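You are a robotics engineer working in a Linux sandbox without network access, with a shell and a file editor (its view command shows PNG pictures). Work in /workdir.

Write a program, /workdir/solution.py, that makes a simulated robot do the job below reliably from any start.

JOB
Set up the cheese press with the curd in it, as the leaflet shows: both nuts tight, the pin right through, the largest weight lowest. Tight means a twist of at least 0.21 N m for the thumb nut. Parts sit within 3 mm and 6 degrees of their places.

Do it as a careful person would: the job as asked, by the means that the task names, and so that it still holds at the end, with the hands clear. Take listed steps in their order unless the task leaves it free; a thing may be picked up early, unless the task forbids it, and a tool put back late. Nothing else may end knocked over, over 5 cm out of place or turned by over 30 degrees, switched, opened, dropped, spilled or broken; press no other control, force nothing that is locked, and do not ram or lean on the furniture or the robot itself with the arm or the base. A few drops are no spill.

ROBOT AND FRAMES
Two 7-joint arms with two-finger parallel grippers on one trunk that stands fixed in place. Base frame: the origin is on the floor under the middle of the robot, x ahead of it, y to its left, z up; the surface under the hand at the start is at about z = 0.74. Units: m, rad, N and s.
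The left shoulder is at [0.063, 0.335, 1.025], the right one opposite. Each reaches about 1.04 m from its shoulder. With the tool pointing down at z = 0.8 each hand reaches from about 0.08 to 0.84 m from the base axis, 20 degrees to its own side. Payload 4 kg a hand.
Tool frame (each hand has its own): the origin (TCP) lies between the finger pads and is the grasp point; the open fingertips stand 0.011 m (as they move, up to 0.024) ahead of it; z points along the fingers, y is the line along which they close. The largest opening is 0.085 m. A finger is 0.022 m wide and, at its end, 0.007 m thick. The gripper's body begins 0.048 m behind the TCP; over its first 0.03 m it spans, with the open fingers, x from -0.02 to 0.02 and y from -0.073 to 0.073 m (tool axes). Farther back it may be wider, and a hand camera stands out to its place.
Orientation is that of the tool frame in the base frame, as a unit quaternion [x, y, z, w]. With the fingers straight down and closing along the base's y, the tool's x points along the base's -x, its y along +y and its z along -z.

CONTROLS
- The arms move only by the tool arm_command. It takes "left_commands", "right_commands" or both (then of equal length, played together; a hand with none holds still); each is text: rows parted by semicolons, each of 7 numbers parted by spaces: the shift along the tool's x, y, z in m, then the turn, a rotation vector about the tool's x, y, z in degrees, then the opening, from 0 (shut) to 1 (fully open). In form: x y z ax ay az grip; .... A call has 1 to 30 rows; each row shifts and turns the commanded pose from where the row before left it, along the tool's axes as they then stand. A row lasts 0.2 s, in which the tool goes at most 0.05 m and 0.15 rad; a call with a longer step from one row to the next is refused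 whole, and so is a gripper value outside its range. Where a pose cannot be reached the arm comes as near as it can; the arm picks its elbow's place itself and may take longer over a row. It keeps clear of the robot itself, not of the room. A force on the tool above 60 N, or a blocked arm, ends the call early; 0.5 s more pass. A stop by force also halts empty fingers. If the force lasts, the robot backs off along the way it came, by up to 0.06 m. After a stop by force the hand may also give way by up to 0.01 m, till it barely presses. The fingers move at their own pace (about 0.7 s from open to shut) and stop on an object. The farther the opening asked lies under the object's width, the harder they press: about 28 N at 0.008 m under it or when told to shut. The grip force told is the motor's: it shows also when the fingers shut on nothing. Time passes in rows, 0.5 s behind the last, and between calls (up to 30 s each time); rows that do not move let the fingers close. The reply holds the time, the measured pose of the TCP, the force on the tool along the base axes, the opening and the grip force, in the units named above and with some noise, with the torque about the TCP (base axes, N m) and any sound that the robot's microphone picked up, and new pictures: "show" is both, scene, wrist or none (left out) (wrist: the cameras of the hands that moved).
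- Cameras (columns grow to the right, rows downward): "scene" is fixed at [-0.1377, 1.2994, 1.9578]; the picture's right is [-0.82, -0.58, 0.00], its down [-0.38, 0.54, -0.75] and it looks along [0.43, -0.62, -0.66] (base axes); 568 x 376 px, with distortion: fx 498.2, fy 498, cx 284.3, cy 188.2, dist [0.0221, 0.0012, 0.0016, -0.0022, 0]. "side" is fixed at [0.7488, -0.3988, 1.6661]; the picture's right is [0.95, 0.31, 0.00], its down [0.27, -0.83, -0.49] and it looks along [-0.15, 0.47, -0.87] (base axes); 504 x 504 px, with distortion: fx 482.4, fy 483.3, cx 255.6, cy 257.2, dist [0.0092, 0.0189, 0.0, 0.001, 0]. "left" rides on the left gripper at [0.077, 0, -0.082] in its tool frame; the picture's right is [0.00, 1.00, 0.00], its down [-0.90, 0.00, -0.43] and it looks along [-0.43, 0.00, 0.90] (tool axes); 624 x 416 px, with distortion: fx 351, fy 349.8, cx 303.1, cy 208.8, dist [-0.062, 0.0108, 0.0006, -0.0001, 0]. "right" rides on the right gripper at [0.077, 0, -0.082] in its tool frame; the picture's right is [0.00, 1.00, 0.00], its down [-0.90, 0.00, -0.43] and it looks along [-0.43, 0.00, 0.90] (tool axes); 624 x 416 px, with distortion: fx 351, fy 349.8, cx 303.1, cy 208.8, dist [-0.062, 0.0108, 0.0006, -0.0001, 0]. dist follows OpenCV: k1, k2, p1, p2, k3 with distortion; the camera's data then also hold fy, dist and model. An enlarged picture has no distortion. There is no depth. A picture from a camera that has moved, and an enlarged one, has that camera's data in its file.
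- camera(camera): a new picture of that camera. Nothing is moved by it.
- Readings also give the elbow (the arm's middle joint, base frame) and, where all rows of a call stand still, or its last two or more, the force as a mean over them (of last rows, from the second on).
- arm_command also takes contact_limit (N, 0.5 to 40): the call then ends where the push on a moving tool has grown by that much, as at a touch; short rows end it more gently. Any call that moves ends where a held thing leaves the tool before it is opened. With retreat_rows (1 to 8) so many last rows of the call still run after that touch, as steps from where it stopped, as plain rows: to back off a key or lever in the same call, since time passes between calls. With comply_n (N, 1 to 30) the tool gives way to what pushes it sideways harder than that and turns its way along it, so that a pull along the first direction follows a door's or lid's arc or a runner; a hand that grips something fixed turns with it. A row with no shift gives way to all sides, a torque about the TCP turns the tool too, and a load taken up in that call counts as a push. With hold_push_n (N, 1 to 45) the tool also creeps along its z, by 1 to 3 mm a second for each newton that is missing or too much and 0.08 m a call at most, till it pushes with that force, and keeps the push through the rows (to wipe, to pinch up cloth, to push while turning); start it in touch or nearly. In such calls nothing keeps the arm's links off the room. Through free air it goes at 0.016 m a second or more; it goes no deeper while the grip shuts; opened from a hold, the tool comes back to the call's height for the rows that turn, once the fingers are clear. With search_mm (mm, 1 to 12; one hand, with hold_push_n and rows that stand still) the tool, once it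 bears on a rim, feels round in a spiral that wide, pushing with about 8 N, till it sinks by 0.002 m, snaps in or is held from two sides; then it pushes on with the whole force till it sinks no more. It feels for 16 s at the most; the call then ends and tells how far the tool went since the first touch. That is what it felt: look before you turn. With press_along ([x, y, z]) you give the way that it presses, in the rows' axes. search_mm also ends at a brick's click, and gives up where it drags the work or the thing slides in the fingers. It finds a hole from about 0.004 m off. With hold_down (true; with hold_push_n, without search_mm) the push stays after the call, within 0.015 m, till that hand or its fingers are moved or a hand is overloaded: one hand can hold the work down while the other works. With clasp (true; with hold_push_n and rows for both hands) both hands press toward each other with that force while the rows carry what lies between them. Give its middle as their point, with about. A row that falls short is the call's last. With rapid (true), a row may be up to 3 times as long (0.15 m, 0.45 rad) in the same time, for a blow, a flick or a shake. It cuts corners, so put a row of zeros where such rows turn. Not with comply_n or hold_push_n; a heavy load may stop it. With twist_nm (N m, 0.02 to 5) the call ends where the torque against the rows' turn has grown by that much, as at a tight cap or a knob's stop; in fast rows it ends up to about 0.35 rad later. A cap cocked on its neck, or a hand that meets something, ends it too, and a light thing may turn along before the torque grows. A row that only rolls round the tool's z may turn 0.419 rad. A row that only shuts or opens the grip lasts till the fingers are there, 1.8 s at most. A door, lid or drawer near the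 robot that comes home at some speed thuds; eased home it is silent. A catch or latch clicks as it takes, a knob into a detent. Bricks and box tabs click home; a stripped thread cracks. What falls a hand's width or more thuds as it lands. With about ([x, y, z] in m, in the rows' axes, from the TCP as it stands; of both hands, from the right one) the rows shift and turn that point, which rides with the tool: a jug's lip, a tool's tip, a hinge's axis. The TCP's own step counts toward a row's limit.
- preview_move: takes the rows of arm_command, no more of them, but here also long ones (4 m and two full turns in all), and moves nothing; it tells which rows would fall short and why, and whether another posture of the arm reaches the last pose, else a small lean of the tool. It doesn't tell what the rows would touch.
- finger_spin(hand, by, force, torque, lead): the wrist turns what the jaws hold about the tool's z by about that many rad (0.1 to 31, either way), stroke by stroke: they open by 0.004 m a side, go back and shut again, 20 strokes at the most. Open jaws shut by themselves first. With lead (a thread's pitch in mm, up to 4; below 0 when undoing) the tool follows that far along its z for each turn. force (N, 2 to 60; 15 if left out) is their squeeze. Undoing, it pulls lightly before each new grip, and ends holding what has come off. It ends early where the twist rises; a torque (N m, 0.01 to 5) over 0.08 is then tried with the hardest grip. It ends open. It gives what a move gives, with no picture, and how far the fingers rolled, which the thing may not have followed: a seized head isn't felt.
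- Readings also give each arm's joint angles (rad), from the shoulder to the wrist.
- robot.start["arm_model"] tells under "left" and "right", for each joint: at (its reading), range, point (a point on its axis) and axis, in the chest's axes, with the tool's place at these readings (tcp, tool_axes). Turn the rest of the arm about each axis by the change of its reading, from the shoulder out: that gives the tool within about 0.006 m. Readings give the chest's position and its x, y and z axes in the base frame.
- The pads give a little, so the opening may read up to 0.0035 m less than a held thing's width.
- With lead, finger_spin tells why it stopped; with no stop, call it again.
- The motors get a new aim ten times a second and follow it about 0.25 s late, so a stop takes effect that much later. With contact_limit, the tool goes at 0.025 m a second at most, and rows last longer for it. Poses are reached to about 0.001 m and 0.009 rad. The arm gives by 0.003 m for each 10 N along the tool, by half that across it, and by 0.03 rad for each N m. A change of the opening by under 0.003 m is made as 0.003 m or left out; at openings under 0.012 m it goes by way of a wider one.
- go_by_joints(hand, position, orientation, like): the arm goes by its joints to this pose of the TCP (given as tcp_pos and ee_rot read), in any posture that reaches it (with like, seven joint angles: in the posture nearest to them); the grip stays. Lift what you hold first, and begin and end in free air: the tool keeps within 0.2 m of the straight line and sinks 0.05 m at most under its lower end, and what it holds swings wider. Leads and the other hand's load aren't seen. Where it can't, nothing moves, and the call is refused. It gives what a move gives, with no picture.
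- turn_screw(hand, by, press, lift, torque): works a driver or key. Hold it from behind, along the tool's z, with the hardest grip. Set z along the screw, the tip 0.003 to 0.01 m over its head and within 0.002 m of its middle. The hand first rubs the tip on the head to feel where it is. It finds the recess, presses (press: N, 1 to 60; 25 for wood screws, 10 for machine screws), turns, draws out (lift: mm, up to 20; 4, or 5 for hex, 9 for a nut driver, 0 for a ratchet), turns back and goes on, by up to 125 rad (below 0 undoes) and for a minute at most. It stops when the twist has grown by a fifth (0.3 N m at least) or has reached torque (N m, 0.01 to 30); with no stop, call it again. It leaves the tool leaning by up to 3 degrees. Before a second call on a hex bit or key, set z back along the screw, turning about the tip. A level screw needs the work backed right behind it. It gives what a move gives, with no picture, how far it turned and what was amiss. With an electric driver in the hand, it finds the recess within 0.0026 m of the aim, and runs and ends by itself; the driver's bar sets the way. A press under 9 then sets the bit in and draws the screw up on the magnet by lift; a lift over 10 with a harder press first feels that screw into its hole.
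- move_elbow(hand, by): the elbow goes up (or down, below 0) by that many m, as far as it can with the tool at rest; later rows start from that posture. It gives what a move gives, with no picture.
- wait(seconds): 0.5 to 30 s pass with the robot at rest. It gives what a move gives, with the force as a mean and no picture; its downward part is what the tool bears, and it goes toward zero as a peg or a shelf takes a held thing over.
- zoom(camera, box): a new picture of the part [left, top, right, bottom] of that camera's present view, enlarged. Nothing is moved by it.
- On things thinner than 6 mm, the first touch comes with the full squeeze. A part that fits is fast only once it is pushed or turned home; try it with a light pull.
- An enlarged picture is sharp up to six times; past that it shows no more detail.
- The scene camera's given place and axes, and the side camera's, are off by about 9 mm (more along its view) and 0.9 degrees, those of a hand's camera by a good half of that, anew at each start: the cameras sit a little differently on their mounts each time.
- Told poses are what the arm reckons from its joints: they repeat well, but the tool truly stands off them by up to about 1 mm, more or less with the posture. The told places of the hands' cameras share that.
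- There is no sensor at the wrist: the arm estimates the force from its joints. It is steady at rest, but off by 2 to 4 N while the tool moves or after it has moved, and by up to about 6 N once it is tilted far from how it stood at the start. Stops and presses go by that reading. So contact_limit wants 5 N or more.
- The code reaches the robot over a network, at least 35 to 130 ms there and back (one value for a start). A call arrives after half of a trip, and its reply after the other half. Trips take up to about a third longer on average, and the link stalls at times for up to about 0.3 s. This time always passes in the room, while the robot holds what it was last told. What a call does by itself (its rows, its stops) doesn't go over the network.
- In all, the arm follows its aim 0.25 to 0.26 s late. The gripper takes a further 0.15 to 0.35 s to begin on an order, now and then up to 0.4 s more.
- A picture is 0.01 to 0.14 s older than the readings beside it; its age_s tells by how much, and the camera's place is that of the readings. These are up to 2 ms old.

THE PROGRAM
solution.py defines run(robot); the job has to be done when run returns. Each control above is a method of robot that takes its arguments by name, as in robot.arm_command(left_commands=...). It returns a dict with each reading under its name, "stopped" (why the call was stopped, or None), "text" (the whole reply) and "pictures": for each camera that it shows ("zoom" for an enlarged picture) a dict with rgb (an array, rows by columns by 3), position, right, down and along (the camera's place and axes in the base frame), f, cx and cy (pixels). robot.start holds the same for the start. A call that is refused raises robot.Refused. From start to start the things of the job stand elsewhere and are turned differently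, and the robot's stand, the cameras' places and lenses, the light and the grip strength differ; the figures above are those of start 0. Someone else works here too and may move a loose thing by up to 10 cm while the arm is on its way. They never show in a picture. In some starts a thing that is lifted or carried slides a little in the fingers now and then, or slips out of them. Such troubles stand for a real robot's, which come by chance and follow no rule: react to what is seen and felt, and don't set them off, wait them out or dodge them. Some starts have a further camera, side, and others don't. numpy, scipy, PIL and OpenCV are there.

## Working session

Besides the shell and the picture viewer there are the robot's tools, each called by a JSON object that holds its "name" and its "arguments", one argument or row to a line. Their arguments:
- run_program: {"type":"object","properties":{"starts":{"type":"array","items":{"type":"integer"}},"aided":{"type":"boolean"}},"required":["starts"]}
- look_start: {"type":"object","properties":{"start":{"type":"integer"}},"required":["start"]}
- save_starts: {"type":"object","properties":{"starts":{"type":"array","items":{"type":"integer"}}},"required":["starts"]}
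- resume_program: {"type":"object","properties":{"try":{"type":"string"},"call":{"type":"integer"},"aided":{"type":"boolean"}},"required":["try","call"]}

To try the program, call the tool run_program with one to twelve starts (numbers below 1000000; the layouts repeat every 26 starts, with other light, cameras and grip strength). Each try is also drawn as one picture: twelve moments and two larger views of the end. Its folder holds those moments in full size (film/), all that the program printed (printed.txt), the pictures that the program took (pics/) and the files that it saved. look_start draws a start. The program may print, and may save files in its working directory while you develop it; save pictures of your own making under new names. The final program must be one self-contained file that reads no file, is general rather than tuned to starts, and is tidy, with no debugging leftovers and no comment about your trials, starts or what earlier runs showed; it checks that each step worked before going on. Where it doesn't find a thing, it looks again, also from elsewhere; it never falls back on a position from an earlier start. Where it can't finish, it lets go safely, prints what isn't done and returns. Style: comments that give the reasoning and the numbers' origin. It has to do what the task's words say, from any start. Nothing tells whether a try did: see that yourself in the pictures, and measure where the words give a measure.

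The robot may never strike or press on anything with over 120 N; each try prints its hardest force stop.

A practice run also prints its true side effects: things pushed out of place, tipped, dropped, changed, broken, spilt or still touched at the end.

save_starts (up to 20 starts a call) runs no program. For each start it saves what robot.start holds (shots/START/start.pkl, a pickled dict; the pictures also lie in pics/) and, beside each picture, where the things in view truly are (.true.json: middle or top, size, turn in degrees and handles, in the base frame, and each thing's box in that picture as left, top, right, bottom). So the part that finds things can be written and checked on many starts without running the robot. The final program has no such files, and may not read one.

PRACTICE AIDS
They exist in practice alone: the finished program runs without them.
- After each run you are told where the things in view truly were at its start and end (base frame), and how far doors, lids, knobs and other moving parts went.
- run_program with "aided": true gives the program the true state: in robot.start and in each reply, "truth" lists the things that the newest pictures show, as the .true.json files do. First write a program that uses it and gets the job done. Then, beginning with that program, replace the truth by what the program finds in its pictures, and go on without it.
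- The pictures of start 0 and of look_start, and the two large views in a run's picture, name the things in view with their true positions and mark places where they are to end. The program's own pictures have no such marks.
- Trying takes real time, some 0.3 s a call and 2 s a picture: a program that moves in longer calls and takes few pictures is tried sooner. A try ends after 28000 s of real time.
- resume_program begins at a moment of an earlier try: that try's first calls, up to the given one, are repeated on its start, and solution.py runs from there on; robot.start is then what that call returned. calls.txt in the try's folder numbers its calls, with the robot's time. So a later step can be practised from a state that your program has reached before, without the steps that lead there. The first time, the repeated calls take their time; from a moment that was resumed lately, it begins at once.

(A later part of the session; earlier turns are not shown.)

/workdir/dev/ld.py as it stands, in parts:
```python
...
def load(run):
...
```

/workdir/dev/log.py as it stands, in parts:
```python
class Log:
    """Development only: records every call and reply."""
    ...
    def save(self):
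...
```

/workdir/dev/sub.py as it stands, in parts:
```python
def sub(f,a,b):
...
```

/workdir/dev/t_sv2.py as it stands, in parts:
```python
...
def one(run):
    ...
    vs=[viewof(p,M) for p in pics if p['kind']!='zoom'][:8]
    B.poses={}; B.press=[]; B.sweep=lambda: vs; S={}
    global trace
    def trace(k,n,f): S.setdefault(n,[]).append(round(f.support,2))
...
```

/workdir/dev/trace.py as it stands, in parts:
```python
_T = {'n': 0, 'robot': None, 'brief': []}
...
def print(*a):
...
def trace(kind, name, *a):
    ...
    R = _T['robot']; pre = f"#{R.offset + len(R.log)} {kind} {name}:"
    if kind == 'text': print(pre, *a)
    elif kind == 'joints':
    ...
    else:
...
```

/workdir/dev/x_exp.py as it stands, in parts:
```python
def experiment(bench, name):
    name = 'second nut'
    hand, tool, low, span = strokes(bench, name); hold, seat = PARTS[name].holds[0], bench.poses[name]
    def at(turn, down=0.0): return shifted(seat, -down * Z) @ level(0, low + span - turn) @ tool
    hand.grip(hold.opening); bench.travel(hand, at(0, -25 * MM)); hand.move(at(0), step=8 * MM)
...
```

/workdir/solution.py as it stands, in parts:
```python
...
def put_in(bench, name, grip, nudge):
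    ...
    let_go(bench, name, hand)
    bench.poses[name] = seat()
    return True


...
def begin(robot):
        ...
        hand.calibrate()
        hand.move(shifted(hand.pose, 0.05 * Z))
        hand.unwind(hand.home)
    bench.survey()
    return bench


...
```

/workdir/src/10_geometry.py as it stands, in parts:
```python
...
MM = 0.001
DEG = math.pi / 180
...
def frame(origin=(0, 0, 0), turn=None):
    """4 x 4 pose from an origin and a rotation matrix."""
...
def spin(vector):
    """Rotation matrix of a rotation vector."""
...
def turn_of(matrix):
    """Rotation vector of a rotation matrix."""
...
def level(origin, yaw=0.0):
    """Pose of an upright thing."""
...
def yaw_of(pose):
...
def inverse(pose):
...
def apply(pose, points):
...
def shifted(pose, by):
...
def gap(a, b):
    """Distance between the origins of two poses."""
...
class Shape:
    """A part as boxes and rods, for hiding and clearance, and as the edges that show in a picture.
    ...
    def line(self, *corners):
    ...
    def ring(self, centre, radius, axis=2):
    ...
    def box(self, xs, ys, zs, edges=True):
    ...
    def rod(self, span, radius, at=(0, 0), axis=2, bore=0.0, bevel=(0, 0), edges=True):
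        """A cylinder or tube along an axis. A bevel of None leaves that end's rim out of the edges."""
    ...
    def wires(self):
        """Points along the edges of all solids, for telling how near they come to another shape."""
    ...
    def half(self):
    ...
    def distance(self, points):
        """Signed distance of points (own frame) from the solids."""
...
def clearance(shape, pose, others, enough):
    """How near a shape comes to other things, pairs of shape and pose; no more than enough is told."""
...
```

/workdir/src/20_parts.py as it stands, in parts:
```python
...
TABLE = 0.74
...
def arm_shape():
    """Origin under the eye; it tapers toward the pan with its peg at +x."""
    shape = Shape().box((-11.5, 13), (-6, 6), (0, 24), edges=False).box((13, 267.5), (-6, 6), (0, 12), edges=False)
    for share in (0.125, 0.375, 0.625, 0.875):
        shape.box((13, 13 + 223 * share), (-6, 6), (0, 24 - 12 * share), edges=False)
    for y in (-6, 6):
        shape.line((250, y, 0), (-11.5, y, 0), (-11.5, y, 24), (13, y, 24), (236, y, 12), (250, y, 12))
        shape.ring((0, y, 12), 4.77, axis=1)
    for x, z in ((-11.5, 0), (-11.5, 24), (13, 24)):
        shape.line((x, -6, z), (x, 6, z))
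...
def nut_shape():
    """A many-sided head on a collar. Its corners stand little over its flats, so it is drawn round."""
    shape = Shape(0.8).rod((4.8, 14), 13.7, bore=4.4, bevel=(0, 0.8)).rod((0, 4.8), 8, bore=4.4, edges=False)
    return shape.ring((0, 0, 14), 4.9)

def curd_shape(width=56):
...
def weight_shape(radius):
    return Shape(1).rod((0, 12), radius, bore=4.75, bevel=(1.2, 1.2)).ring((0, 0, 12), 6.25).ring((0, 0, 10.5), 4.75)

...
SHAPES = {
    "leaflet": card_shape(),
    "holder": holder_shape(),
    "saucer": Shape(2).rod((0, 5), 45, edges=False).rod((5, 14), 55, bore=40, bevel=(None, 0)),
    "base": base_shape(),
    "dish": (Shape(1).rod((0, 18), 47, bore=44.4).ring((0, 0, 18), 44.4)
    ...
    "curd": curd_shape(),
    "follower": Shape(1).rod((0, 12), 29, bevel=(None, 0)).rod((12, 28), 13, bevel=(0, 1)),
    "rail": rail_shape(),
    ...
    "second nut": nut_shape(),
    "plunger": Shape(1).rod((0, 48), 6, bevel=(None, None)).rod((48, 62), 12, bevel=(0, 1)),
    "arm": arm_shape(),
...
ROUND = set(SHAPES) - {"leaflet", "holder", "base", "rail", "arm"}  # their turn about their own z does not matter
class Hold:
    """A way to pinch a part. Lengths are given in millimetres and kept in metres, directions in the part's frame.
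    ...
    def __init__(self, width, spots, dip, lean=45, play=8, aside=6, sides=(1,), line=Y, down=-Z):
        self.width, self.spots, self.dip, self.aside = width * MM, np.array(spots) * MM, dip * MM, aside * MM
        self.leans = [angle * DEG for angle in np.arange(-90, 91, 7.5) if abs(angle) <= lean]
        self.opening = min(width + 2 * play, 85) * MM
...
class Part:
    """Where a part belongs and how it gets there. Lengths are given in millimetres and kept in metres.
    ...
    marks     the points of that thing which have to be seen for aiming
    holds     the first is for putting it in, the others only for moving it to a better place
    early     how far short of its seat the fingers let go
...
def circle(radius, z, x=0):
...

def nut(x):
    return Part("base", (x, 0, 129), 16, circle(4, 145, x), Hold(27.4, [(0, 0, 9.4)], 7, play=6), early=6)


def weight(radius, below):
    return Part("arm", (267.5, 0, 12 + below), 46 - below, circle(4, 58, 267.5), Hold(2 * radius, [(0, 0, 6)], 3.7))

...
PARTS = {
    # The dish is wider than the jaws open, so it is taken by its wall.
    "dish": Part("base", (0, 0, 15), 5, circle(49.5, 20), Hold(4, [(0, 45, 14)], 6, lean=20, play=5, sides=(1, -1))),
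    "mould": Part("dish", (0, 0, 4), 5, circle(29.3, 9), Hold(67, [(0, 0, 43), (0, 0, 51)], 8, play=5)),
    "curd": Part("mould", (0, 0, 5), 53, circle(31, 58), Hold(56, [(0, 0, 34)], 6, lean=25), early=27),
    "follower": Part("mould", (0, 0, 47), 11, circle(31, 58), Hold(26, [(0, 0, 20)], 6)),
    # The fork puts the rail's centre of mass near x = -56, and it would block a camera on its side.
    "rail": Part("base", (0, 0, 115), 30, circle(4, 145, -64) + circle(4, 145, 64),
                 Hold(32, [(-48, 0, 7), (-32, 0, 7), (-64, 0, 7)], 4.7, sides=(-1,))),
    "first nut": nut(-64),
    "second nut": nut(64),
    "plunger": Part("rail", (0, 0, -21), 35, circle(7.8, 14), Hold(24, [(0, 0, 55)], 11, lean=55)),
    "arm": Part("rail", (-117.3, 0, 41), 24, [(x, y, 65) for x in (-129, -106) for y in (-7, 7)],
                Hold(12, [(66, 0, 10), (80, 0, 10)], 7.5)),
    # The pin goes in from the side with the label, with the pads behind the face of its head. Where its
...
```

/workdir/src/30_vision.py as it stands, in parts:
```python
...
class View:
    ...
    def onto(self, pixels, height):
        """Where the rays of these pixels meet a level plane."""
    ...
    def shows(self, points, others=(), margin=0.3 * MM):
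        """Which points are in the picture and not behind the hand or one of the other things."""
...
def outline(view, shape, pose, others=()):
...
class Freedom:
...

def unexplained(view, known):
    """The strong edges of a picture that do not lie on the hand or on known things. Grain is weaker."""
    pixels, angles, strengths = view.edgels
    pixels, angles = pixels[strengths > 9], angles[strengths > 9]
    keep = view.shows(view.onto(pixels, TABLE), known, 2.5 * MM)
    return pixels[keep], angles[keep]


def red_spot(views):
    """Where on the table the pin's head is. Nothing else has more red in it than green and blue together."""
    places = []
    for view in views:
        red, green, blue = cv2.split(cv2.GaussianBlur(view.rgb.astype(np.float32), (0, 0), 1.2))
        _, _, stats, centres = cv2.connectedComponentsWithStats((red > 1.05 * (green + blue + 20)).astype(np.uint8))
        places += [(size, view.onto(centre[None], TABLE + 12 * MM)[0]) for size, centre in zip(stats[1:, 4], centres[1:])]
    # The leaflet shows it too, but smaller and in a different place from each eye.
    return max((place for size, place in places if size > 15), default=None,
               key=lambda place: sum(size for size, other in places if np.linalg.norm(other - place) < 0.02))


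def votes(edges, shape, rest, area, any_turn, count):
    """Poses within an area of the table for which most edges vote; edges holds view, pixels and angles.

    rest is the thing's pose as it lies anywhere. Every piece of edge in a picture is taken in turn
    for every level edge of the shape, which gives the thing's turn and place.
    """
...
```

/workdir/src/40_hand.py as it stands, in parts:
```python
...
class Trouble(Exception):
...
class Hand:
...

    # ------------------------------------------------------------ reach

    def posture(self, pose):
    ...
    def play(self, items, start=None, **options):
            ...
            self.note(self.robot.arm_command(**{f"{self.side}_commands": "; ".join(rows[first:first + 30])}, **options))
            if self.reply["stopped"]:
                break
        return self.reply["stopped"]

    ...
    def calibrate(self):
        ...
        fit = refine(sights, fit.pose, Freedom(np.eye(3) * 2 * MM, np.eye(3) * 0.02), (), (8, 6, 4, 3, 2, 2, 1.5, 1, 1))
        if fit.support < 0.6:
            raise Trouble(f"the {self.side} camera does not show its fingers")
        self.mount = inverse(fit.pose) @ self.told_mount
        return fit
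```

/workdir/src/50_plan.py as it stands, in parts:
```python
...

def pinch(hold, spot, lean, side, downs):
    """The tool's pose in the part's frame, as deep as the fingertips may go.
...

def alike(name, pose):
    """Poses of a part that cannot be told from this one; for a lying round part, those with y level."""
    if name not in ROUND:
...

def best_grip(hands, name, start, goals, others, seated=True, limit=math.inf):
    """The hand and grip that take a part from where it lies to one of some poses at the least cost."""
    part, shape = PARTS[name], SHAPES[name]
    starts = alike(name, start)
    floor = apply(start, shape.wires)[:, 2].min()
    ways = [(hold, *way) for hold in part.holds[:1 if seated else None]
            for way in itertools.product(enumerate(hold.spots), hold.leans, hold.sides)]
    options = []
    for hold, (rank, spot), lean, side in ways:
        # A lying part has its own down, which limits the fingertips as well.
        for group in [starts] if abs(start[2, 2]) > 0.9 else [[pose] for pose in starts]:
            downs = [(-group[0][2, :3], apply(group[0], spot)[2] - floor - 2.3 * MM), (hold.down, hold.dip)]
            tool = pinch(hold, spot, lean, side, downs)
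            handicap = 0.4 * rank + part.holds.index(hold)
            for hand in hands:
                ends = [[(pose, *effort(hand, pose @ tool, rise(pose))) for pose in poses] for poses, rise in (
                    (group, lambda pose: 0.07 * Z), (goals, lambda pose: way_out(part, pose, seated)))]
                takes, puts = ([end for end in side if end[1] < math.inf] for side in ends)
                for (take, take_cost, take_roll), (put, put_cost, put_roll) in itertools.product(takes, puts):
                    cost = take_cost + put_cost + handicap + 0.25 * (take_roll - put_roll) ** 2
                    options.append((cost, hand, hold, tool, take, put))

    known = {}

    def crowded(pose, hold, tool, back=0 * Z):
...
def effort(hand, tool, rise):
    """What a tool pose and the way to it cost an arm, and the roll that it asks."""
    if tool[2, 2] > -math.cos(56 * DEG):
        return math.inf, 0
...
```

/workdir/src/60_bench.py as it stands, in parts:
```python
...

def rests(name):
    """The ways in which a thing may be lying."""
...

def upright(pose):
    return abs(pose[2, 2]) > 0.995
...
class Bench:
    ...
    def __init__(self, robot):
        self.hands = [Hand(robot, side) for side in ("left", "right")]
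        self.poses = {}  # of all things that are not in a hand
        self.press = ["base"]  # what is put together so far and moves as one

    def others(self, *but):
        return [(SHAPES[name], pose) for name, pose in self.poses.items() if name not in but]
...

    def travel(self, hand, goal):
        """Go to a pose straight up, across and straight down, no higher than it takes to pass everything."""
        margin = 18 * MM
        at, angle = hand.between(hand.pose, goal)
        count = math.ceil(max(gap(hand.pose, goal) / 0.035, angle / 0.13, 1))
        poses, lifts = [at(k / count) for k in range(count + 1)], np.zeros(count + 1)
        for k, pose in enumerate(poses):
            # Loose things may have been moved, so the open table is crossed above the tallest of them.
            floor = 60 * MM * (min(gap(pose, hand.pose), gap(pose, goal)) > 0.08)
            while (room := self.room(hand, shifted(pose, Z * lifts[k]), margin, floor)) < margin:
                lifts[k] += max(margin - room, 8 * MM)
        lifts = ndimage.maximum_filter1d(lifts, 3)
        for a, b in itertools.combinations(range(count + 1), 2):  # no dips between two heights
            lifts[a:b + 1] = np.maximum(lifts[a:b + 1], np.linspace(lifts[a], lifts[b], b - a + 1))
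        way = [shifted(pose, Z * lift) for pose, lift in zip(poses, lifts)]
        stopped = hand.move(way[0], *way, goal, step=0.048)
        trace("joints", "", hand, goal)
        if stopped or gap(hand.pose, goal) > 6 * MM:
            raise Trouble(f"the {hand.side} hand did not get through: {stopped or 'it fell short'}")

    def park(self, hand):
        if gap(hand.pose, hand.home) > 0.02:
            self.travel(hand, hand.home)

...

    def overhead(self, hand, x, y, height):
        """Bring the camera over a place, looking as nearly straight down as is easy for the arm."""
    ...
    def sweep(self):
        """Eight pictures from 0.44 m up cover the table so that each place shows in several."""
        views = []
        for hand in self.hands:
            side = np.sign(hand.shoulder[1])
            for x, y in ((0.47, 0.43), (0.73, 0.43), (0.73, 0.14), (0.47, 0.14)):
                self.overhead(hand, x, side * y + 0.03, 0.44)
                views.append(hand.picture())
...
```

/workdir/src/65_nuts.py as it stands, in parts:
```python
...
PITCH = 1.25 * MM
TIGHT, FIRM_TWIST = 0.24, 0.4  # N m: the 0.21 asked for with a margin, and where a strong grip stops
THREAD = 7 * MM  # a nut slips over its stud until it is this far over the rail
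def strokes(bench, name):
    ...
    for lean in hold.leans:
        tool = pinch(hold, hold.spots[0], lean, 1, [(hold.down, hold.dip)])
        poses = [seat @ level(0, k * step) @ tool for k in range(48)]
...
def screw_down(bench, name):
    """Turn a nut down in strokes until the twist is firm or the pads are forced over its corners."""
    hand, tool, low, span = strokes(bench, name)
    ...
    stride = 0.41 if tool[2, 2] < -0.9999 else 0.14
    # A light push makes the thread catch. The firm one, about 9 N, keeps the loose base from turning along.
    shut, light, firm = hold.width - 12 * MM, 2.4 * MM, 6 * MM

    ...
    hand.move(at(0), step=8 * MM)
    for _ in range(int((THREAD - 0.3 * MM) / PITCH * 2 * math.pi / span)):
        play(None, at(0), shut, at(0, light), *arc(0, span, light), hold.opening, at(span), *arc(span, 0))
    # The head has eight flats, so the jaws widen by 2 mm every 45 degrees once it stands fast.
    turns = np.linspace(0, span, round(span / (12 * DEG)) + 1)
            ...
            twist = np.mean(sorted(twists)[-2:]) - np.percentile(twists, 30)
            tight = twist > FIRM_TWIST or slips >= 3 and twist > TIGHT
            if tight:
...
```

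View /workdir/dev/v.png

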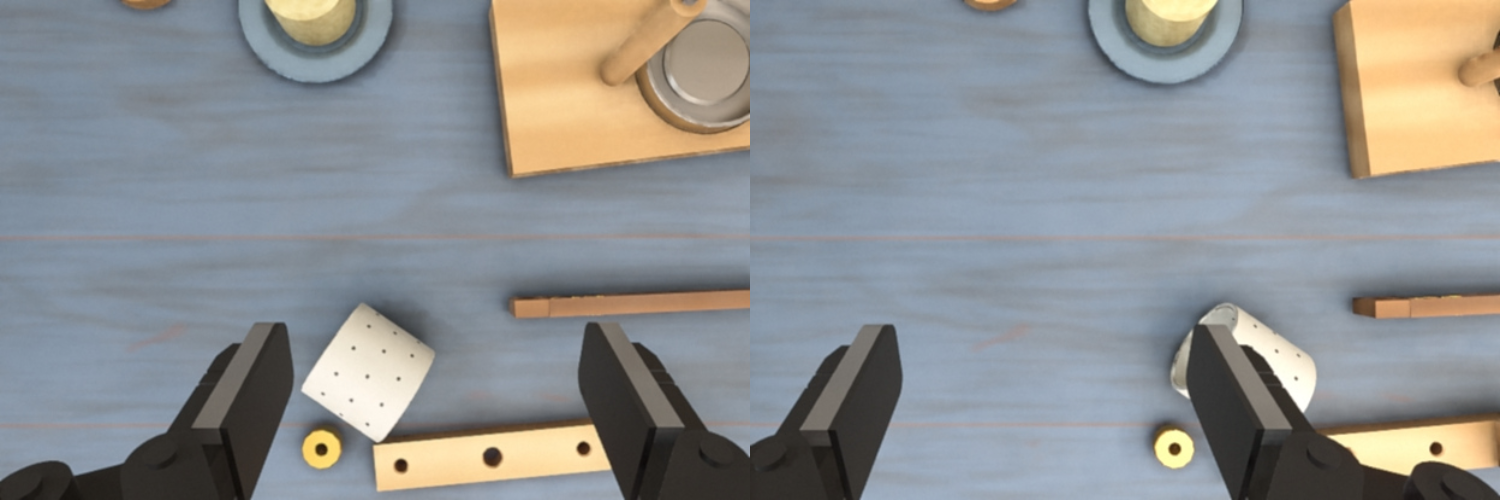

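```bash
cd /workdir; cat > /tmp/e1.py <<'E'
exec(open('/workdir/dev/sub.py').read())
# ---- parts
f='src/20_parts.py'
sub(f,'.box((-11.5, 13), (-6, 6), (0, 24), edges=False).box((13, 267.5)','.box((-11.5, 12.4), (-6, 6), (0, 24), edges=False).box((12.4, 267.5)')
sub(f,'shape.box((13, 13 + 223 * share)','shape.box((12.4, 12.4 + 223 * share)')
sub(f,'(-11.5, y, 24), (13, y, 24)','(-11.5, y, 24), (12.4, y, 24)')
sub(f,'(-11.5, 24), (13, 24))','(-11.5, 24), (12.4, 24))')
sub(f,'.rod((0, 4.8), 8, bore=4.4, edges=False)\n    return shape.ring((0, 0, 14), 4.9)','.rod((0, 4.8), 8, bore=4.4, bevel=(0, None))\n    return shape.ring((0, 0, 14), 4.9).ring((0, 0, 0), 4.9)')
sub(f,'''    return Shape(1).rod((0, 12), radius, bore=4.75, bevel=(1.2, 1.2)).ring((0, 0, 12), 6.25).ring((0, 0, 10.5), 4.75)''','''    return Shape(1).rod((0, 12), radius, bore=4.75, bevel=(1.2, 1.2)).ring((0, 0, 12), 6.25).ring((0, 0, 10.5), 4.75)''')
sub(f,'.rod((0, 12), 29, bevel=(None, 0))','.rod((0, 12), 29)')
sub(f,'.rod((0, 48), 6, bevel=(None, None))','.rod((0, 48), 6, bevel=(0, None))')
sub(f,"holds     the first is for putting it in, the others only for moving it to a better place","holds     the first is for putting it in, the others only for moving it or turning it over")
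between(f,'def nut(x)','def weight(radius, below','''def nut(x):
    return Part("base", (x, 0, 129), 16, circle(4, 145, x), Hold(27.4, [(0, 0, 9.4)], 7, play=6),
                Hold(27.4, [(0, 0, 9.4)], 7, lean=55, play=6, down=Z), early=6)


''')
between(f,'    "mould": Part','    # The fork puts','''    "mould": Part("dish", (0, 0, 4), 5, circle(29.3, 9), Hold(67, [(0, 0, 43), (0, 0, 51)], 8, play=5),
                  Hold(67, [(0, 0, 35)], 15, lean=55, play=5)),
    "curd": Part("mould", (0, 0, 5), 53, circle(31, 58), Hold(56, [(0, 0, 34)], 6, lean=25),
                 Hold(56, [(0, 0, 24)], 18, lean=55), early=27),
    "follower": Part("mould", (0, 0, 47), 11, circle(31, 58), Hold(26, [(0, 0, 20)], 6),
                     Hold(58, [(0, 0, 6)], 9, lean=180, play=6)),
''')
sub(f,'4.7, sides=(-1,))),','4.7, sides=(-1,)),\n                 Hold(31.7, [(-121, 0, 40)], 20, lean=55, play=6, sides=(1, -1), line=X)),')
sub(f,'Hold(24, [(0, 0, 55)], 11, lean=55)),','Hold(24, [(0, 0, 55)], 11, lean=55),\n                    Hold(12, [(0, 0, 20), (0, 0, 32)], 18, lean=180, play=6)),')
sub(f,'Hold(12, [(66, 0, 10), (80, 0, 10)], 7.5)),','Hold(12, [(66, 0, 10), (80, 0, 10)], 7.5),\n                Hold(8, [(267.5, 0, 40)], 20, lean=70, play=6, sides=(1, -1), line=X)),')
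sub(f,'np.arange(-90, 91, 7.5)','np.arange(-180, 180, 7.5)')
sub(f,'''Hold(27.4, [(0, 0, 9.4)], 7, lean=55, play=6, down=Z), early=6)''','''Hold(27.4, [(0, 0, 9.4)], 7, lean=180, play=6), early=6)''')
# ---- plan
f='src/50_plan.py'
between(f,'def pinch','def alike','''def pinch(hold, spot, lean, side, floors=()):
    """The tool's pose in the part's frame, as deep as the fingertips may go.

    floors holds further pairs of a direction in the part's frame and how far they may pass the spot that way.
    """
    along = spin(hold.line * lean) @ hold.down
    across = np.cross(hold.line, along)

    def past(aside):
        return min(12 * MM, *((dip - aside * (across @ down) - 11 * MM * abs(across @ down)) / max(along @ down, 0.3)
                              for down, dip in [(hold.down, hold.dip), *floors]))

    reach = min(abs(across @ hold.down) * 14 * MM, hold.aside)
    aside = max(np.linspace(-reach, reach, 7), key=lambda aside: past(aside) - 0.1 * abs(aside))
    origin = spot + (past(aside) - fingertip(hold.width)) * along + aside * across
    return frame(origin, np.c_[side * across, side * hold.line, along])


def footings(shape, poses):
    """Poses of a part, grouped by what is down for them: that way in its frame, and how far it reaches that way."""
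    groups = [poses] if abs(poses[0][2, 2]) > 0.9 else [[pose] for pose in poses]
    return [(group, -group[0][2, :3], (shape.wires @ -group[0][2, :3]).max()) for group in groups]


''')
between(f,'    starts = alike(name, start)\n','    known = {}','''    ways = [(hold, *way) for hold in part.holds[:1 if seated else None]
            for way in itertools.product(enumerate(hold.spots), hold.leans, hold.sides)]
    options = []
    for feet, (hold, (rank, spot), lean, side) in itertools.product(
            itertools.product(footings(shape, alike(name, start)), footings(shape, goals)), ways):
        if min(down @ spin(hold.line * lean) @ hold.down for _, down, _ in feet) < math.cos(LARGEST_LEAN):
            continue
        # The fingertips stay 2.3 mm over what the part stands on, both before and after.
        tool = pinch(hold, spot, lean, side, [(down, reach - spot @ down - 2.3 * MM) for _, down, reach in feet])
        handicap = 0.4 * rank + part.holds.index(hold)
        for hand in hands:
            ends = [[(pose, *effort(hand, pose @ tool, way_out(part, pose, onto_seat))) for pose in poses]
                    for (poses, _, _), onto_seat in zip(feet, (False, seated))]
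            takes, puts = ([end for end in side if end[1] < math.inf] for side in ends)
            for (take, take_cost, take_roll), (put, put_cost, put_roll) in itertools.product(takes, puts):
                cost = take_cost + put_cost + handicap + 0.25 * (take_roll - put_roll) ** 2
                options.append((cost, hand, hold, tool, take, put))

''')
sub(f,'-math.cos(56 * DEG)','-math.cos(LARGEST_LEAN)')
sub(f,'\nGrip =','LARGEST_LEAN = 56 * DEG  # beyond this the wrist comes down to the table\n\nGrip =')
sub(f,'''for a lying round part, those with y level''','''for a lying round part, those with y level''')
# ---- hand
f='src/40_hand.py'
sub(f,'''            if self.reply["stopped"]:
                break
''','''            if self.load and not self.holding():
                raise Trouble(f"the {self.side} hand lost what it held")
            if self.reply["stopped"]:
                break
''')
sub(f,'''    # ------------------------------------------------------------ reach
''','''    def holding(self):
        """Empty fingers reach the opening asked without any force, or press on each other."""
        return self.squeeze > 0.8 and self.width > MM

    # ------------------------------------------------------------ reach
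''')
sub(f,'        self.mount = inverse(fit.pose) @ self.told_mount\n        return fit','        self.mount = inverse(fit.pose) @ self.told_mount')
# ---- vision
f='src/30_vision.py'
between(f,'def unexplained','def red_spot','''def unexplained(view, known):
    """The strong edges of a picture that are not those of the hand or of known things. Grain is weaker."""
    pixels, angles, strengths = view.edgels
    printed = [(shape, pose) for shape, pose in known if shape is SHAPES["leaflet"]]
    keep = (strengths > 9) & view.shows(view.onto(pixels, TABLE), printed, 2.5 * MM)
    for shape, pose in known:
        points, *edges = outline(view, shape, pose)
        if len(points):
            reach = 2 + 2 * MM * view.f / np.linalg.norm(points[0] - view.eye)
            keep &= cKDTree(view.key(*edges)).query(view.key(pixels, angles), distance_upper_bound=reach)[0] > reach
    return pixels[keep], angles[keep]


def rate(views, shape, pose, others):
    """How well pictures support a pose. Those from far apart disagree by a millimetre or two, so each may shift it."""
    fits = [refine([(view, shape)], pose, Freedom([X * MM, Y * MM]), others, (2, 1.5, 1.2)) for view in views]
    seen = sum(fit.seen for fit in fits)
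    return Fit(pose, sum(fit.support * fit.seen for fit in fits) / (seen + 60), seen)


def best_of(fits):
    return max(fits, key=lambda fit: fit.support, default=Fit(None, 0.0, 0))


''')
# ---- bench
f='src/60_bench.py'
between(f,'def rests(name)','def upright','''# How else than upright a part may come to rest after a fall. The pin never stands.
TUMBLES = {
    "dish": [lying(-90)],
    "mould": [lying()],
    "curd": [lying()],
    "follower": [lying(), lying(-45), lying(-90)],
    "rail": [spin(X * roll * DEG) for roll in (-90, 90)],
    "first nut": [lying(), lying(-90)],
    "second nut": [lying(), lying(-90)],
    "plunger": [lying(7), lying(-90)],
    "arm": [spin(X * roll * DEG) @ spin(Z * math.copysign(2.5, roll) * DEG) for roll in (-106, 106)],
    "pin": [lying(slope) for slope in (10, 20, -12)],
}


def usual_rest(name):
    """How a thing lies when it is laid out."""
    if name == "leaflet":
        return frame(Z * (TABLE + 11 * MM), spin(-Y * 55 * DEG))
    return resting(name, lying() if name == "pin" else None, TABLE + 5 * MM * (name == "curd"))  # on its saucer


''')
between(f,'    def travel(self','    def park','''    def travel(self, hand, goal):
        """Go to a pose straight up, across and straight down, no higher than it takes to pass everything."""
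        margin = 18 * MM
        at, angle = hand.between(hand.pose, goal)
        count = math.ceil(max(gap(hand.pose, goal) / (0.028 if hand.load else 0.035), angle / 0.13, 1))
        poses = [at(k / count) for k in range(count + 1)]
        heights = np.array([pose[2, 3] for pose in poses])
        if hand.load:  # it is carried low, so that it cannot fall far
            heights[:] = heights.min()
        for k, pose in enumerate(poses):
            # What the empty hand is going for may have been moved, so it stays over the tallest loose thing.
            floor = 60 * MM * (not hand.load and min(gap(pose, hand.pose), gap(pose, goal)) > 0.08)
            while (room := self.room(hand, shifted(pose, Z * (heights[k] - pose[2, 3])), margin, floor)) < margin:
                heights[k] += max(margin - room, 8 * MM)
        heights = ndimage.maximum_filter1d(heights, 3)
        heights = np.minimum(np.maximum.accumulate(heights), np.maximum.accumulate(heights[::-1])[::-1])  # no dips
        stopped = hand.move(*(shifted(pose, Z * (height - pose[2, 3])) for pose, height in zip(poses, heights)), goal,
                            step=0.048)
        trace("joints", "", hand, goal)
        if stopped or gap(hand.pose, goal) > 6 * MM:
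            raise Trouble(f"the {hand.side} hand did not get through: {stopped or 'it fell short'}")

''')
between(f,'    def overhead(self',None,'''    def overhead(self, hand, place, height, aim=0.0):
        """Bring the camera over a place, as nearly as is easy for the arm; aim raises the place in the picture."""
        def tool(pitch, rise):
            camera = frame(place + rise * np.array([math.tan(pitch), 0, 1]), spin(Y * (pitch + aim)) @ np.c_[-Y, -X, -Z])
            return camera @ inverse(hand.mount)

        self.use(hand)
        options = itertools.product(np.arange(-45, 26, 5) * DEG, height + np.arange(8) * 0.03)
        for option in sorted(options, key=lambda option: hand.strain(tool(*option)) + abs(option[0]) + 5 * option[1]):
            if hand.strain(tool(*option)) < math.inf and self.room(hand, tool(*option), 25 * MM) >= 25 * MM:
                return self.travel(hand, tool(*option))
        raise Trouble(f"the {hand.side} camera cannot get over the table there")

    def sweep(self):
        """Eight pictures from 0.44 m up cover the table so that each place shows in several."""
        views = []
        for hand in self.hands:
            side = np.sign(hand.shoulder[1])
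            for x, y in ((0.47, 0.43), (0.73, 0.43), (0.73, 0.14), (0.47, 0.14)):
                self.overhead(hand, np.array([x, side * y + 0.03, TABLE]) + 0.03 * next(self.sweeps), 0.44)
                views.append(hand.picture())
        return views

    def around(self, place, height, reach):
        """Three pictures of a place from different sides, far enough apart to tell heights."""
        hand = min(self.hands, key=lambda hand: np.linalg.norm(hand.shoulder[:2] - place[:2]))
        views = []
        for x, y in ((0, -1), (-1, 0), (0, 1)):
            self.overhead(hand, place + np.array([x, y, 0]) * height / 3.5, height, (10 + 14 * x) * DEG)
            views.append(hand.look(place[None], reach))
        return views

    def rests(self, name, place=None):
        """The ways in which a part may be lying; near the base it may have fallen onto its board."""
        floors = [TABLE, *{"curd": [TABLE + 5 * MM], "pin": [TABLE + 12.5 * MM]}.get(name, [])]  # saucer and cradle
        if place is not None and SHAPES["base"].distance(apply(inverse(self.poses["base"]), place[None]))[0] < 0.1:
            floors.append(TABLE + 20 * MM)
        turns = [usual_rest(name)[:3, :3], *TUMBLES.get(name, [])]
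        return [resting(name, turn, floor) for floor in floors for turn in turns]

    def find(self, name, views, rests, place=None, reach=0.0, tries=10):
        """The best fit of a thing to the pictures among some ways of lying, near a place if one is given."""
        shape, known = SHAPES[name], self.others(name)
        beside = self.others(name, "saucer", "curd" if name == "saucer" else name)
        edges = [(view, *unexplained(view, known)) for view in views]
        area = np.array(AREA if place is None else (place[:2] - reach, place[:2] + reach))
        if name == "pin" and (head := red_spot(views)) is not None:
            area = np.array((head[:2] - 0.04, head[:2] + 0.04))
        if name == "leaflet":  # it stands behind the base
            area[0, 0] = self.poses["base"][0, 3] + 0.1
        fits = []
        for rest in rests:
            for guess in votes(edges, shape, rest, area, name in ROUND and upright(rest), tries):
                pose = locate([(view, shape) for view in views], guess, sliding(name, guess, 8 * MM, 3 * DEG), known, 2).pose
                if clearance(shape, pose, beside, MM) > -4 * MM:
                    fits.append(rate(views, shape, pose, known))
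        return best_of(fits)

    def survey(self):
        """Find everything. What is plain to see comes first; once known, it no longer misleads the search."""
        views = self.sweep()
        for enough, tries in ((0.6, 5), (0.5, 10), (0.35, 25)):
            if enough < 0.6 and "base" not in self.poses:
                views += self.sweep()
            for name in SOUGHT:
                if name not in self.poses and (name != "leaflet" or "base" in self.poses):
                    fit = self.find(name, views, [usual_rest(name)], tries=tries)
                    trace("survey", name, fit)
                    if fit.support > enough:
                        self.poses[name] = fit.pose
        if "base" not in self.poses:
            raise Trouble("the base is nowhere to be seen")
        # Whatever lies between the things is sure to be table.
        self.table = Delaunay(np.vstack([apply(pose, shape.wires)[:, :2] for shape, pose in self.others()]))

    def close_up(self, name, rough):
        """See from close by just how a part lies: flat, or askew on something else. Tell whether it is there."""
        shape, known = SHAPES[name], self.others(name)
        place, size = apply(rough, shape.middle), shape.half.max()
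        views = self.around(place, 0.17 + size, 0.04 + size)
        flat = self.find(name, views, self.rests(name, place), place, 0.04, 3)
        turns = np.eye(3) * 15 * DEG
        askew = best_of(rate(views, shape, locate([(view, shape) for view in views], pose, Freedom(
            np.eye(3) * [6, 6, 10] * MM, turns @ pose[:3, :2] @ np.eye(2, 3)[:, :2] if False else
            pose[:3, :2 if name in ROUND else 3].T * 15 * DEG, shape.middle), known).pose, known)
            for pose in (rough, flat.pose) if pose is not None)
        fit = askew if askew.support > flat.support + 0.06 else flat
        trace("survey", name, flat)
        trace("survey", name, askew)
        for view in views:
            trace("measure", name, fit, rough, view, known)
        if fit.support > 0.42:
            self.poses[name] = fit.pose
        return fit.support > 0.42

    def seek(self, name, place=None):
        """Find a part anew: round a place if there is one, else on the whole table."""
        shape, seat = SHAPES[name], self.seat(name)
        for near in (place, None)[place is None:]:
            with contextlib.suppress(Trouble):
                views = self.sweep() if near is None else self.around(np.array([*near[:2], TABLE]), 0.34, 0.17)
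                fit = best_of([self.find(name, views, self.rests(name, seat[:3, 3] if near is None else near), near, 0.17, 6),
                               rate(views, shape, seat, self.others(name))])
                trace("survey", name, fit)
                if fit.support > 0.25 and self.close_up(name, fit.pose):
                    return
        raise Trouble(f"the {name} is nowhere to be seen")

    def seat(self, name):
        return self.poses[PARTS[name].on] @ PARTS[name].seat

    def refit(self, name, views, shift, turn=5 * DEG, extra=()):
        """A thing's pose as close pictures show it near where it should be, or None."""
        pose = self.poses[name]
        fit = locate([(view, SHAPES[name]) for view in views], pose, sliding(name, pose, shift, turn),
                     [*self.others(name), *extra])
        trace("measure", name, fit, pose, views[-1], [*self.others(name), *extra])
        return fit.pose if fit.support > 0.45 and fit.seen >= 25 else None

    def measure(self, name, *arguments):
        """Correct a thing's pose by close pictures."""
        pose = self.refit(name, *arguments)
        if pose is None:
            raise Trouble(f"the {name} is not where it was")
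        self.put(name, pose)

    def put(self, name, pose):
        """Note where a thing is; the parts of the press move together."""
        if name in self.press:
            change = pose @ inverse(self.poses[name])
            self.poses.update({other: change @ self.poses[other] for other in self.press})
        self.poses[name] = pose
''')
sub(f,'''        turns = np.eye(3) * 15 * DEG
        askew = best_of(rate(views, shape, locate([(view, shape) for view in views], pose, Freedom(
            np.eye(3) * [6, 6, 10] * MM, turns @ pose[:3, :2] @ np.eye(2, 3)[:, :2] if False else
            pose[:3, :2 if name in ROUND else 3].T * 15 * DEG, shape.middle), known).pose, known)
            for pose in (rough, flat.pose) if pose is not None)
''','''        askew = Fit(None, 0.0, 0)
        for pose in [rough] if flat.pose is None else [rough, flat.pose]:
            turns = pose[:3, :2 if name in ROUND else 3].T * 15 * DEG
            free = Freedom([X * 6 * MM, Y * 6 * MM, Z * 10 * MM], turns, shape.middle)
            pose = locate([(view, shape) for view in views], pose, free, known).pose
            askew = best_of([askew, rate(views, shape, pose, known)])
''')
sub(f,' + 0.03 * next(self.sweeps), 0.44)',' + offset, 0.44)')
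sub(f,'''in several."""
        views = []
''','''in several.

        Each sweep stands a little to the side of the last, to see behind things.
        """
        views, offset = [], next(self.offsets)
''')
sub(f,'''moves as one
''','''moves as one
        self.offsets = itertools.cycle([0 * X, 0.06 * (X + Y), 0.06 * (X - Y)])
''')
E
python /tmp/e1.py; cat > src/70_job.py <<'E'
# ---------------------------------------------------------------- the job

def keep_turn(name, pose, like):
    """The pose among those that look the same which is turned most like another."""
    if name not in ROUND:
        return pose
    change = pose[:3, :3].T @ like[:3, :3]
    return pose @ level(0, math.atan2(change[1, 0] - change[0, 1], change[0, 0] + change[1, 1]))


def stops(bench, name, turn, room=30 * MM):
    """Free places on the table, in the middle of the arms' reach, where a part can be set down turned like so."""
    shape, others = SHAPES[name], bench.others(name)
    rest = resting(name, turn)
    rest = shifted(rest, -apply(rest, shape.middle) * [1, 1, 0])
    middle = np.array([0.5, bench.poses["base"][1, 3]])
    places = sorted(itertools.product(np.arange(0.4, 0.66, 0.02), np.arange(-0.4, 0.52, 0.02)),
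                    key=lambda place: np.linalg.norm(place - middle))
    for yaw in [0] if name in ROUND and upright(rest) else np.arange(12) * 30 * DEG:
        for place in places:
            pose = level([*place, 0], yaw) @ rest
            if (bench.table.find_simplex(apply(pose, shape.wires[::5])[:, :2]) >= 0).all() \
                    and clearance(shape, pose, others, room) >= room:
                yield pose
                break


def plan(bench, name):
    """The grip for a part's next move, and whether that move ends on its seat."""
    start, goals = bench.poses[name], alike(name, bench.seat(name))
    usual = usual_rest(name)[:3, :3]
    grip = functools.partial(best_grip, bench.hands, name, [TABLE_TOP, *bench.others(name)])
    direct = best = grip(start, goals, True)

    def by_way_of(turn, room, onward):
        nonlocal best, limit
        for stop in stops(bench, name, turn, room) if limit > 0 else ():
            second = onward(stop)
            first = second.hand and grip(start, alike(name, stop), False, limit - second.cost)
            if first and first.hand:
                best, limit = first, first.cost + second.cost

    # Setting it down on the way has to be worth the trouble. A leaning hand needs more room there.
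    limit = direct.cost - 5
    for room in (30 * MM, 60 * MM, 90 * MM):
        if room == 30 * MM or not best.hand:
            by_way_of(usual, room, lambda stop: grip(stop, goals, True, limit))
    # One move turns a part by little more than a right angle, so one that is upside down is first laid on its side.
    for room in (60 * MM, 30 * MM):
        if not best.hand and name in TUMBLES:
            by_way_of(TUMBLES[name][0] if name in ROUND else start[:3, :3], room, lambda stop: grip(
                stop, alike(name, shifted(resting(name, usual), stop[:3, 3] * [1, 1, 0])) if name in ROUND else
                [level(stop[:3, 3] * [1, 1, 0] + TABLE * Z, yaw_of(stop))], False, limit))
    if not best.hand:
        raise Trouble(f"neither hand can get at the {name}")
    return best, best is direct


def in_hand(hand, name, view, others):
    """Measure how a part lies between the pads; it can slide along them and swing about the closing line."""
    shape, held = hand.load
    tool = hand.pose
    pivot = apply(inverse(held), Z * (fingertip(hand.width) - 5 * MM))
    x, y, z = tool[:3, :3].T
    rocking = [x * DEG] if name in ("dish", "curd") else []  # the others have flat or straight sides
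    slight = Freedom([x * MM, y * MM, z * MM], [y * DEG, *rocking], pivot)
    wide = Freedom([x * 8 * MM, z * 8 * MM], [y * 14 * DEG], pivot)
    fit = refine([(view, shape)], tool @ held, slight, others, (6, 4, 3, 2, 1.5, 1.2))
    slid = refine([(view, shape)], locate([(view, shape)], tool @ held, wide, others).pose, slight, others)
    fit = slid if slid.support > fit.support + 0.08 else fit
    trace("held", name, fit, tool @ held, view, others, tool)
    if fit.support < 0.4:
        raise Trouble(f"the {name} is not seen between the fingers")
    hand.load = (shape, inverse(tool) @ fit.pose)


def pick(bench, name, grip):
    hand, hold, shape = grip.hand, grip.hold, SHAPES[name]
    views = []

    def tool():
        return keep_turn(name, bench.poses[name], grip.take) @ inverse(grip.held)

    def look(shift):
        views.append(hand.look(apply(bench.poses[name], shape.wires[::5]), shift))
        # One picture does for a thing that stands on the table, since its height is known.
        bench.measure(name, views[-1:] if upright(bench.poses[name]) else views, shift)

    bench.use(hand)
    hand.hold = hold
    hand.grip(hold.opening)
    points = apply(bench.poses[name], shape.wires[::3])
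    bench.travel(hand, bench.vantage(hand, tool(), points[points[:, 2] > points[:, 2].mean()]))
    look(10 * MM)
    above = 22 * MM
    while bench.room(hand, shifted(tool(), above * Z), 12 * MM) < 12 * MM and above < 80 * MM:
        above += 4 * MM
    bench.travel(hand, shifted(tool(), above * Z))
    look(4 * MM)
    if hand.move(shifted(tool(), (above - 6 * MM) * Z), tool(), step=4 * MM, contact_limit=7):
        raise Trouble(f"the fingers met something beside the {name}")
    hand.settle(tool(), 0.8 * MM)
    trace("at", name, hand, tool())
    hand.origin = keep_turn(name, bench.poses[name], grip.take)
    held = inverse(hand.pose) @ hand.origin
    held[1, 3] = grip.held[1, 3]  # the pads centre it
    if name == "curd":
        # 7 mm of squash take about 3 N: enough to carry it and well under the 7 N that dent it.
        hand.grip(hold.width - 7 * MM)
        hand.note(hand.robot.wait(seconds=1.5))
        shape = curd_shape(hand.width / MM + 1.3)
    else:
        hand.grip(hold.width - 12 * MM)
    trace("shut", name, hand, tool())
    if not hand.holding() or name != "curd" and not -3.5 * MM < hand.width - hold.width < 2.5 * MM:
        raise Trouble(f"the fingers did not close on the {name}")
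    hand.load = (shape, held)
    del bench.poses[name]
    if hand.move(shifted(hand.pose, 25 * MM * Z), step=8 * MM):
        raise Trouble(f"the {name} did not come up: {hand.reply['stopped']}")


def let_go(bench, name, hand):
    bench.poses[name] = hand.pose @ hand.load[1]
    hand.load = None
    hand.grip(hand.hold.opening)


def slide_in(hand, goal, way, sway=0 * X):
    """Go on to a pose with care, slowest at first and at last; tell how far short of it a touch came.

    Swaying over the first millimetres finds an opening that has no chamfer.
    """
    length = (goal[:3, 3] - hand.pose[:3, 3]) @ way
    gone, poses = 0.0, []
    while gone < length:
        swaying = sway.any() and gone < 8 * MM
        gone = min(gone + (0.5 if swaying else 2 if gone < 9 * MM or gone > length - 7 * MM else 5) * MM, length)
        poses.append(shifted(goal, (gone - length) * way + swaying * math.cos(len(poses) * math.pi / 2) * sway))
    hand.play(poses + [goal], contact_limit=7)
    return (goal[:3, 3] - hand.pose[:3, 3]) @ way


def set_down(bench, name, hand, pose):
    """Stand a part on the table. If it is not seen in the hand, the touch alone finds the table."""
    bench.travel(hand, shifted(pose, 25 * MM * Z) @ inverse(hand.load[1]))
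    with contextlib.suppress(Trouble):
        in_hand(hand, name, hand.look(apply(hand.pose @ hand.load[1], hand.load[0].wires[::5]), 8 * MM), bench.others())
    hand.move(shifted(pose, 14 * MM * Z) @ inverse(hand.load[1]), step=6 * MM, contact_limit=7)
    slide_in(hand, shifted(pose, -MM * Z) @ inverse(hand.load[1]), -Z)
    let_go(bench, name, hand)
    bench.poses[name] = pose


def put_in(bench, name, grip, nudge):
    """Bring a held part onto its seat, aiming a nudge beside it, and let go; where it sticks, keep hold."""
    hand, part = grip.hand, PARTS[name]

    def seat():
        return keep_turn(name, bench.seat(name), grip.put)

    def way():
        return seat()[:3, :3] @ part.way

    def tool(back):
        return shifted(seat(), -back * way()) @ inverse(hand.load[1])

    def look(*points):
        view = hand.look(np.vstack([apply(hand.pose @ hand.load[1], hand.load[0].wires[::5]), *points]), 8 * MM)
        in_hand(hand, name, view, bench.others())
        return view

    marks = apply(bench.poses[part.on], part.marks)
    bench.travel(hand, bench.vantage(hand, tool(0), marks))
    bench.measure(part.on, [look(marks)], 6 * MM, 3 * DEG, [(hand.load[0], hand.pose @ hand.load[1])])
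    # The arm has 0.4 mm to the fork's back wall, so it goes in 3 mm before it and is drawn back later.
    x, y = seat()[:3, :2].T * MM
    ahead, sway, slack = (3 * x, 1.3 * y, 8 * MM) if name == "arm" else (0 * x, 0 * y, 2.3 * MM)
    aside = ahead + nudge[0] * x + nudge[1] * y
    bench.travel(hand, shifted(tool(part.depth + 12 * MM), aside))
    look()
    over = shifted(tool(part.depth + 4 * MM), aside)
    hand.move(over, step=4 * MM)
    hand.settle(over, points=apply(hand.load[1] @ inverse(part.seat), part.marks))
    trace("over", name, hand, over)
    goal = shifted(tool(part.early or -1 * MM), aside)
    short = slide_in(hand, goal, way(), sway)
    trace("in", name, hand, goal, short)
    with contextlib.suppress(Trouble):  # it may have slid in the pads instead of going in
        look()
    trace("true", name, hand, tool(0))
    if max(short, (tool(part.early)[:3, 3] - hand.pose[:3, 3]) @ way()) - MM > slack:
        print(f"the {name} stuck {short / MM:.0f} mm short of its seat")
        hand.move(shifted(over, -8 * MM * way()), step=8 * MM)
        return False
    let_go(bench, name, hand)
    bench.poses[name] = shifted(seat(), ahead)
    return True


def inspect(bench, name, hand):
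    """The shift from its seat to where a part stands, seen from over the opened fingers in one picture with it."""
    part, shape = PARTS[name], SHAPES[name]
    hand.move(shifted(hand.pose, 45 * MM * Z), step=0.015)
    marks = apply(bench.poses[part.on], part.marks)
    view = hand.look(np.vstack([apply(bench.poses[name], shape.wires[::5]), marks]), 8 * MM)
    host, pose = bench.refit(part.on, [view], 3 * MM, 2 * DEG), bench.refit(name, [view], 5 * MM, 2 * DEG)
    if pose is None:
        raise Trouble(f"the {name} is not seen on its seat")
    off = pose[:3, 3] - (bench.seat(name) if host is None else host @ part.seat)[:3, 3]
    trace("text", name, "off seat", np.round(off @ bench.poses["base"][:3, :3] / MM, 1))
    return off


def draw_back(bench, hand, off):
    """Take the arm again where it has settled on the plunger and slide it to the fork's back wall."""
    along = bench.seat("arm")[:3, 0]
    tool = shifted(hand.pose, -45 * MM * Z)
    if hand.move(shifted(tool, 12 * MM * Z), tool, step=8 * MM, contact_limit=7):
        raise Trouble("the fingers met something beside the arm")
    hand.grip(0)
    goal = shifted(hand.pose, 0.5 * MM * Z - (off @ along) * along)
    hand.move(goal, step=MM)
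    hand.settle(goal)
    hand.grip(hand.hold.opening)
    bench.poses["arm"] = bench.seat("arm")


def seated(bench, name, pose):
    """Whether a part is at its seat, or a nut at least on its stud."""
    error = inverse(keep_turn(name, bench.seat(name), pose)) @ pose
    rise = THREAD * ("nut" in name)
    return (np.linalg.norm(error[:3, 3] - np.clip(error[2, 3], 0, rise) * Z) < 2.5 * MM
            and np.linalg.norm(turn_of(error)) < 5 * DEG)


def advance(bench, name):
    """Do the next move of a part: to a better place on the table, or onto its seat, where it joins the press."""
    hand = None
    if name == "pin" and not bench.close_up(name, bench.poses[name]):  # too thin to be made out from high up
        raise Trouble("the pin is not where it was")
    if not seated(bench, name, bench.poses[name]):
        grip, direct = plan(bench, name)
        trace("plan", name, grip, direct)
        hand = grip.hand
        pick(bench, name, grip)
        if not direct:
            return set_down(bench, name, hand, grip.put)
        if not any(put_in(bench, name, grip, nudge) for nudge in ((0, 0), (0, 0), (1, 1), (-1, -1))):
            raise Trouble(f"the {name} does not go in")
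        bench.poses[name] = shifted(bench.poses[name], THREAD * ("nut" in name) * Z)
    if "nut" in name:
        hand = screw_down(bench, name)
    if hand:
        off = inspect(bench, name, hand)
        for _ in range(3):
            if name == "arm" and off @ bench.seat(name)[:3, 0] > 1.2 * MM:
                draw_back(bench, hand, off)
                off = inspect(bench, name, hand)
        if np.linalg.norm(off) > 3.2 * MM:
            raise Trouble(f"the {name} stands {np.linalg.norm(off) / MM:.0f} mm off its seat")
    bench.poses[name] = bench.seat(name)
    bench.press.append(name)


def free_hands(bench, name):
    """Leave both hands empty and clear of the work."""
    for hand in bench.hands:
        if hand.load and hand.holding():
            # It goes back where it came from, unless that was on top of something.
            back = hand.origin
            if apply(back, SHAPES[name].wires)[:, 2].min() > TABLE + 8 * MM:
                back = min(stops(bench, name, back[:3, :3]), default=back,
                           key=lambda stop: np.linalg.norm(turn_of(keep_turn(name, stop, back) @ inverse(back))))
            with contextlib.suppress(Trouble):
                set_down(bench, name, hand, keep_turn(name, back, hand.origin))
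        if hand.load:
            let_go(bench, name, hand)
        if hand.hold and bench.room(hand, hand.pose, 15 * MM) < 15 * MM:
            hand.grip(max(hand.hold.opening, hand.opening))
            hand.move(shifted(hand.pose, 45 * MM * Z), step=0.015)


def review(bench):
    """After a mishap, see whether the press has moved and whether the part put in last is still on its seat."""
    base, last = bench.poses["base"], bench.press[-1]
    views = bench.around(apply(base, 0.03 * Z), 0.34, 0.2)
    pose = bench.refit("base", views, 15 * MM, 6 * DEG)
    if pose is None:
        fit = bench.find("base", views, [usual_rest("base")], base[:3, 3], 0.15)
        pose = fit.pose if fit.support > 0.4 else base
    bench.put("base", pose)
    if last != "base" and rate(views, SHAPES[last], bench.poses[last], bench.others(last)).support < 0.3:
        bench.press.remove(last)
        bench.places[last] = bench.poses.pop(last)[:3, 3]


def assemble(bench):
    """Put the parts in by the leaflet's order, taking up each anew after whatever goes wrong."""
    moves = collections.Counter()
    while name := next((name for name in PARTS if name not in bench.press), None):
        moves[name] += 1
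        if moves[name] > 8:
            raise Trouble(f"the {name} could not be put in")
        trace("step", name, bench)
        try:
            if name not in bench.poses:
                bench.seek(name, bench.places.get(name))
            advance(bench, name)
        except (Trouble, bench.robot.Refused) as trouble:
            print(f"{trouble}; looking again")
            carried = any(hand.load for hand in bench.hands)
            free_hands(bench, name)
            if name in bench.poses:
                bench.places[name] = apply(bench.poses.pop(name), SHAPES[name].middle)
            if carried or moves[name] > 1:
                with contextlib.suppress(Trouble):
                    review(bench)


def begin(bench):
    for hand in bench.hands:
        hand.move(shifted(hand.pose, 0.05 * Z))
        hand.unwind(hand.home)
    bench.survey()
    # The nuts are alike, so each goes to the nearer stud.
    nuts = [name for name in PARTS if "nut" in name and name in bench.poses]
    poses = min(itertools.permutations(bench.poses[name] for name in nuts),
                key=lambda poses: sum(gap(bench.seat(name), pose) ** 2 for name, pose in zip(nuts, poses)))
    bench.poses.update(zip(nuts, poses))
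E
cat > /tmp/e2.py <<'E'
exec(open('/workdir/dev/sub.py').read())
sub('src/50_plan.py','def best_grip(hands, name, start, goals, others, seated=True, limit=math.inf):','def best_grip(hands, name, others, start, goals, seated, limit=math.inf):')
sub('src/60_bench.py','''        self.hands = [Hand(robot, side) for side in ("left", "right")]
''','''        self.robot, self.hands = robot, [Hand(robot, side) for side in ("left", "right")]
''')
sub('src/60_bench.py','''        self.press = ["base"]''','''        self.places = {}  # where those were last that are lost
        self.press = ["base"]''')
sub('src/70_job.py','''        hand.move(shifted(hand.pose, 0.05 * Z))
        hand.unwind(hand.home)
''','''        calibrated = hand.calibrate()
        hand.move(shifted(hand.pose, 0.05 * Z))
        with contextlib.suppress(bench.robot.Refused):
            hand.unwind(hand.home)
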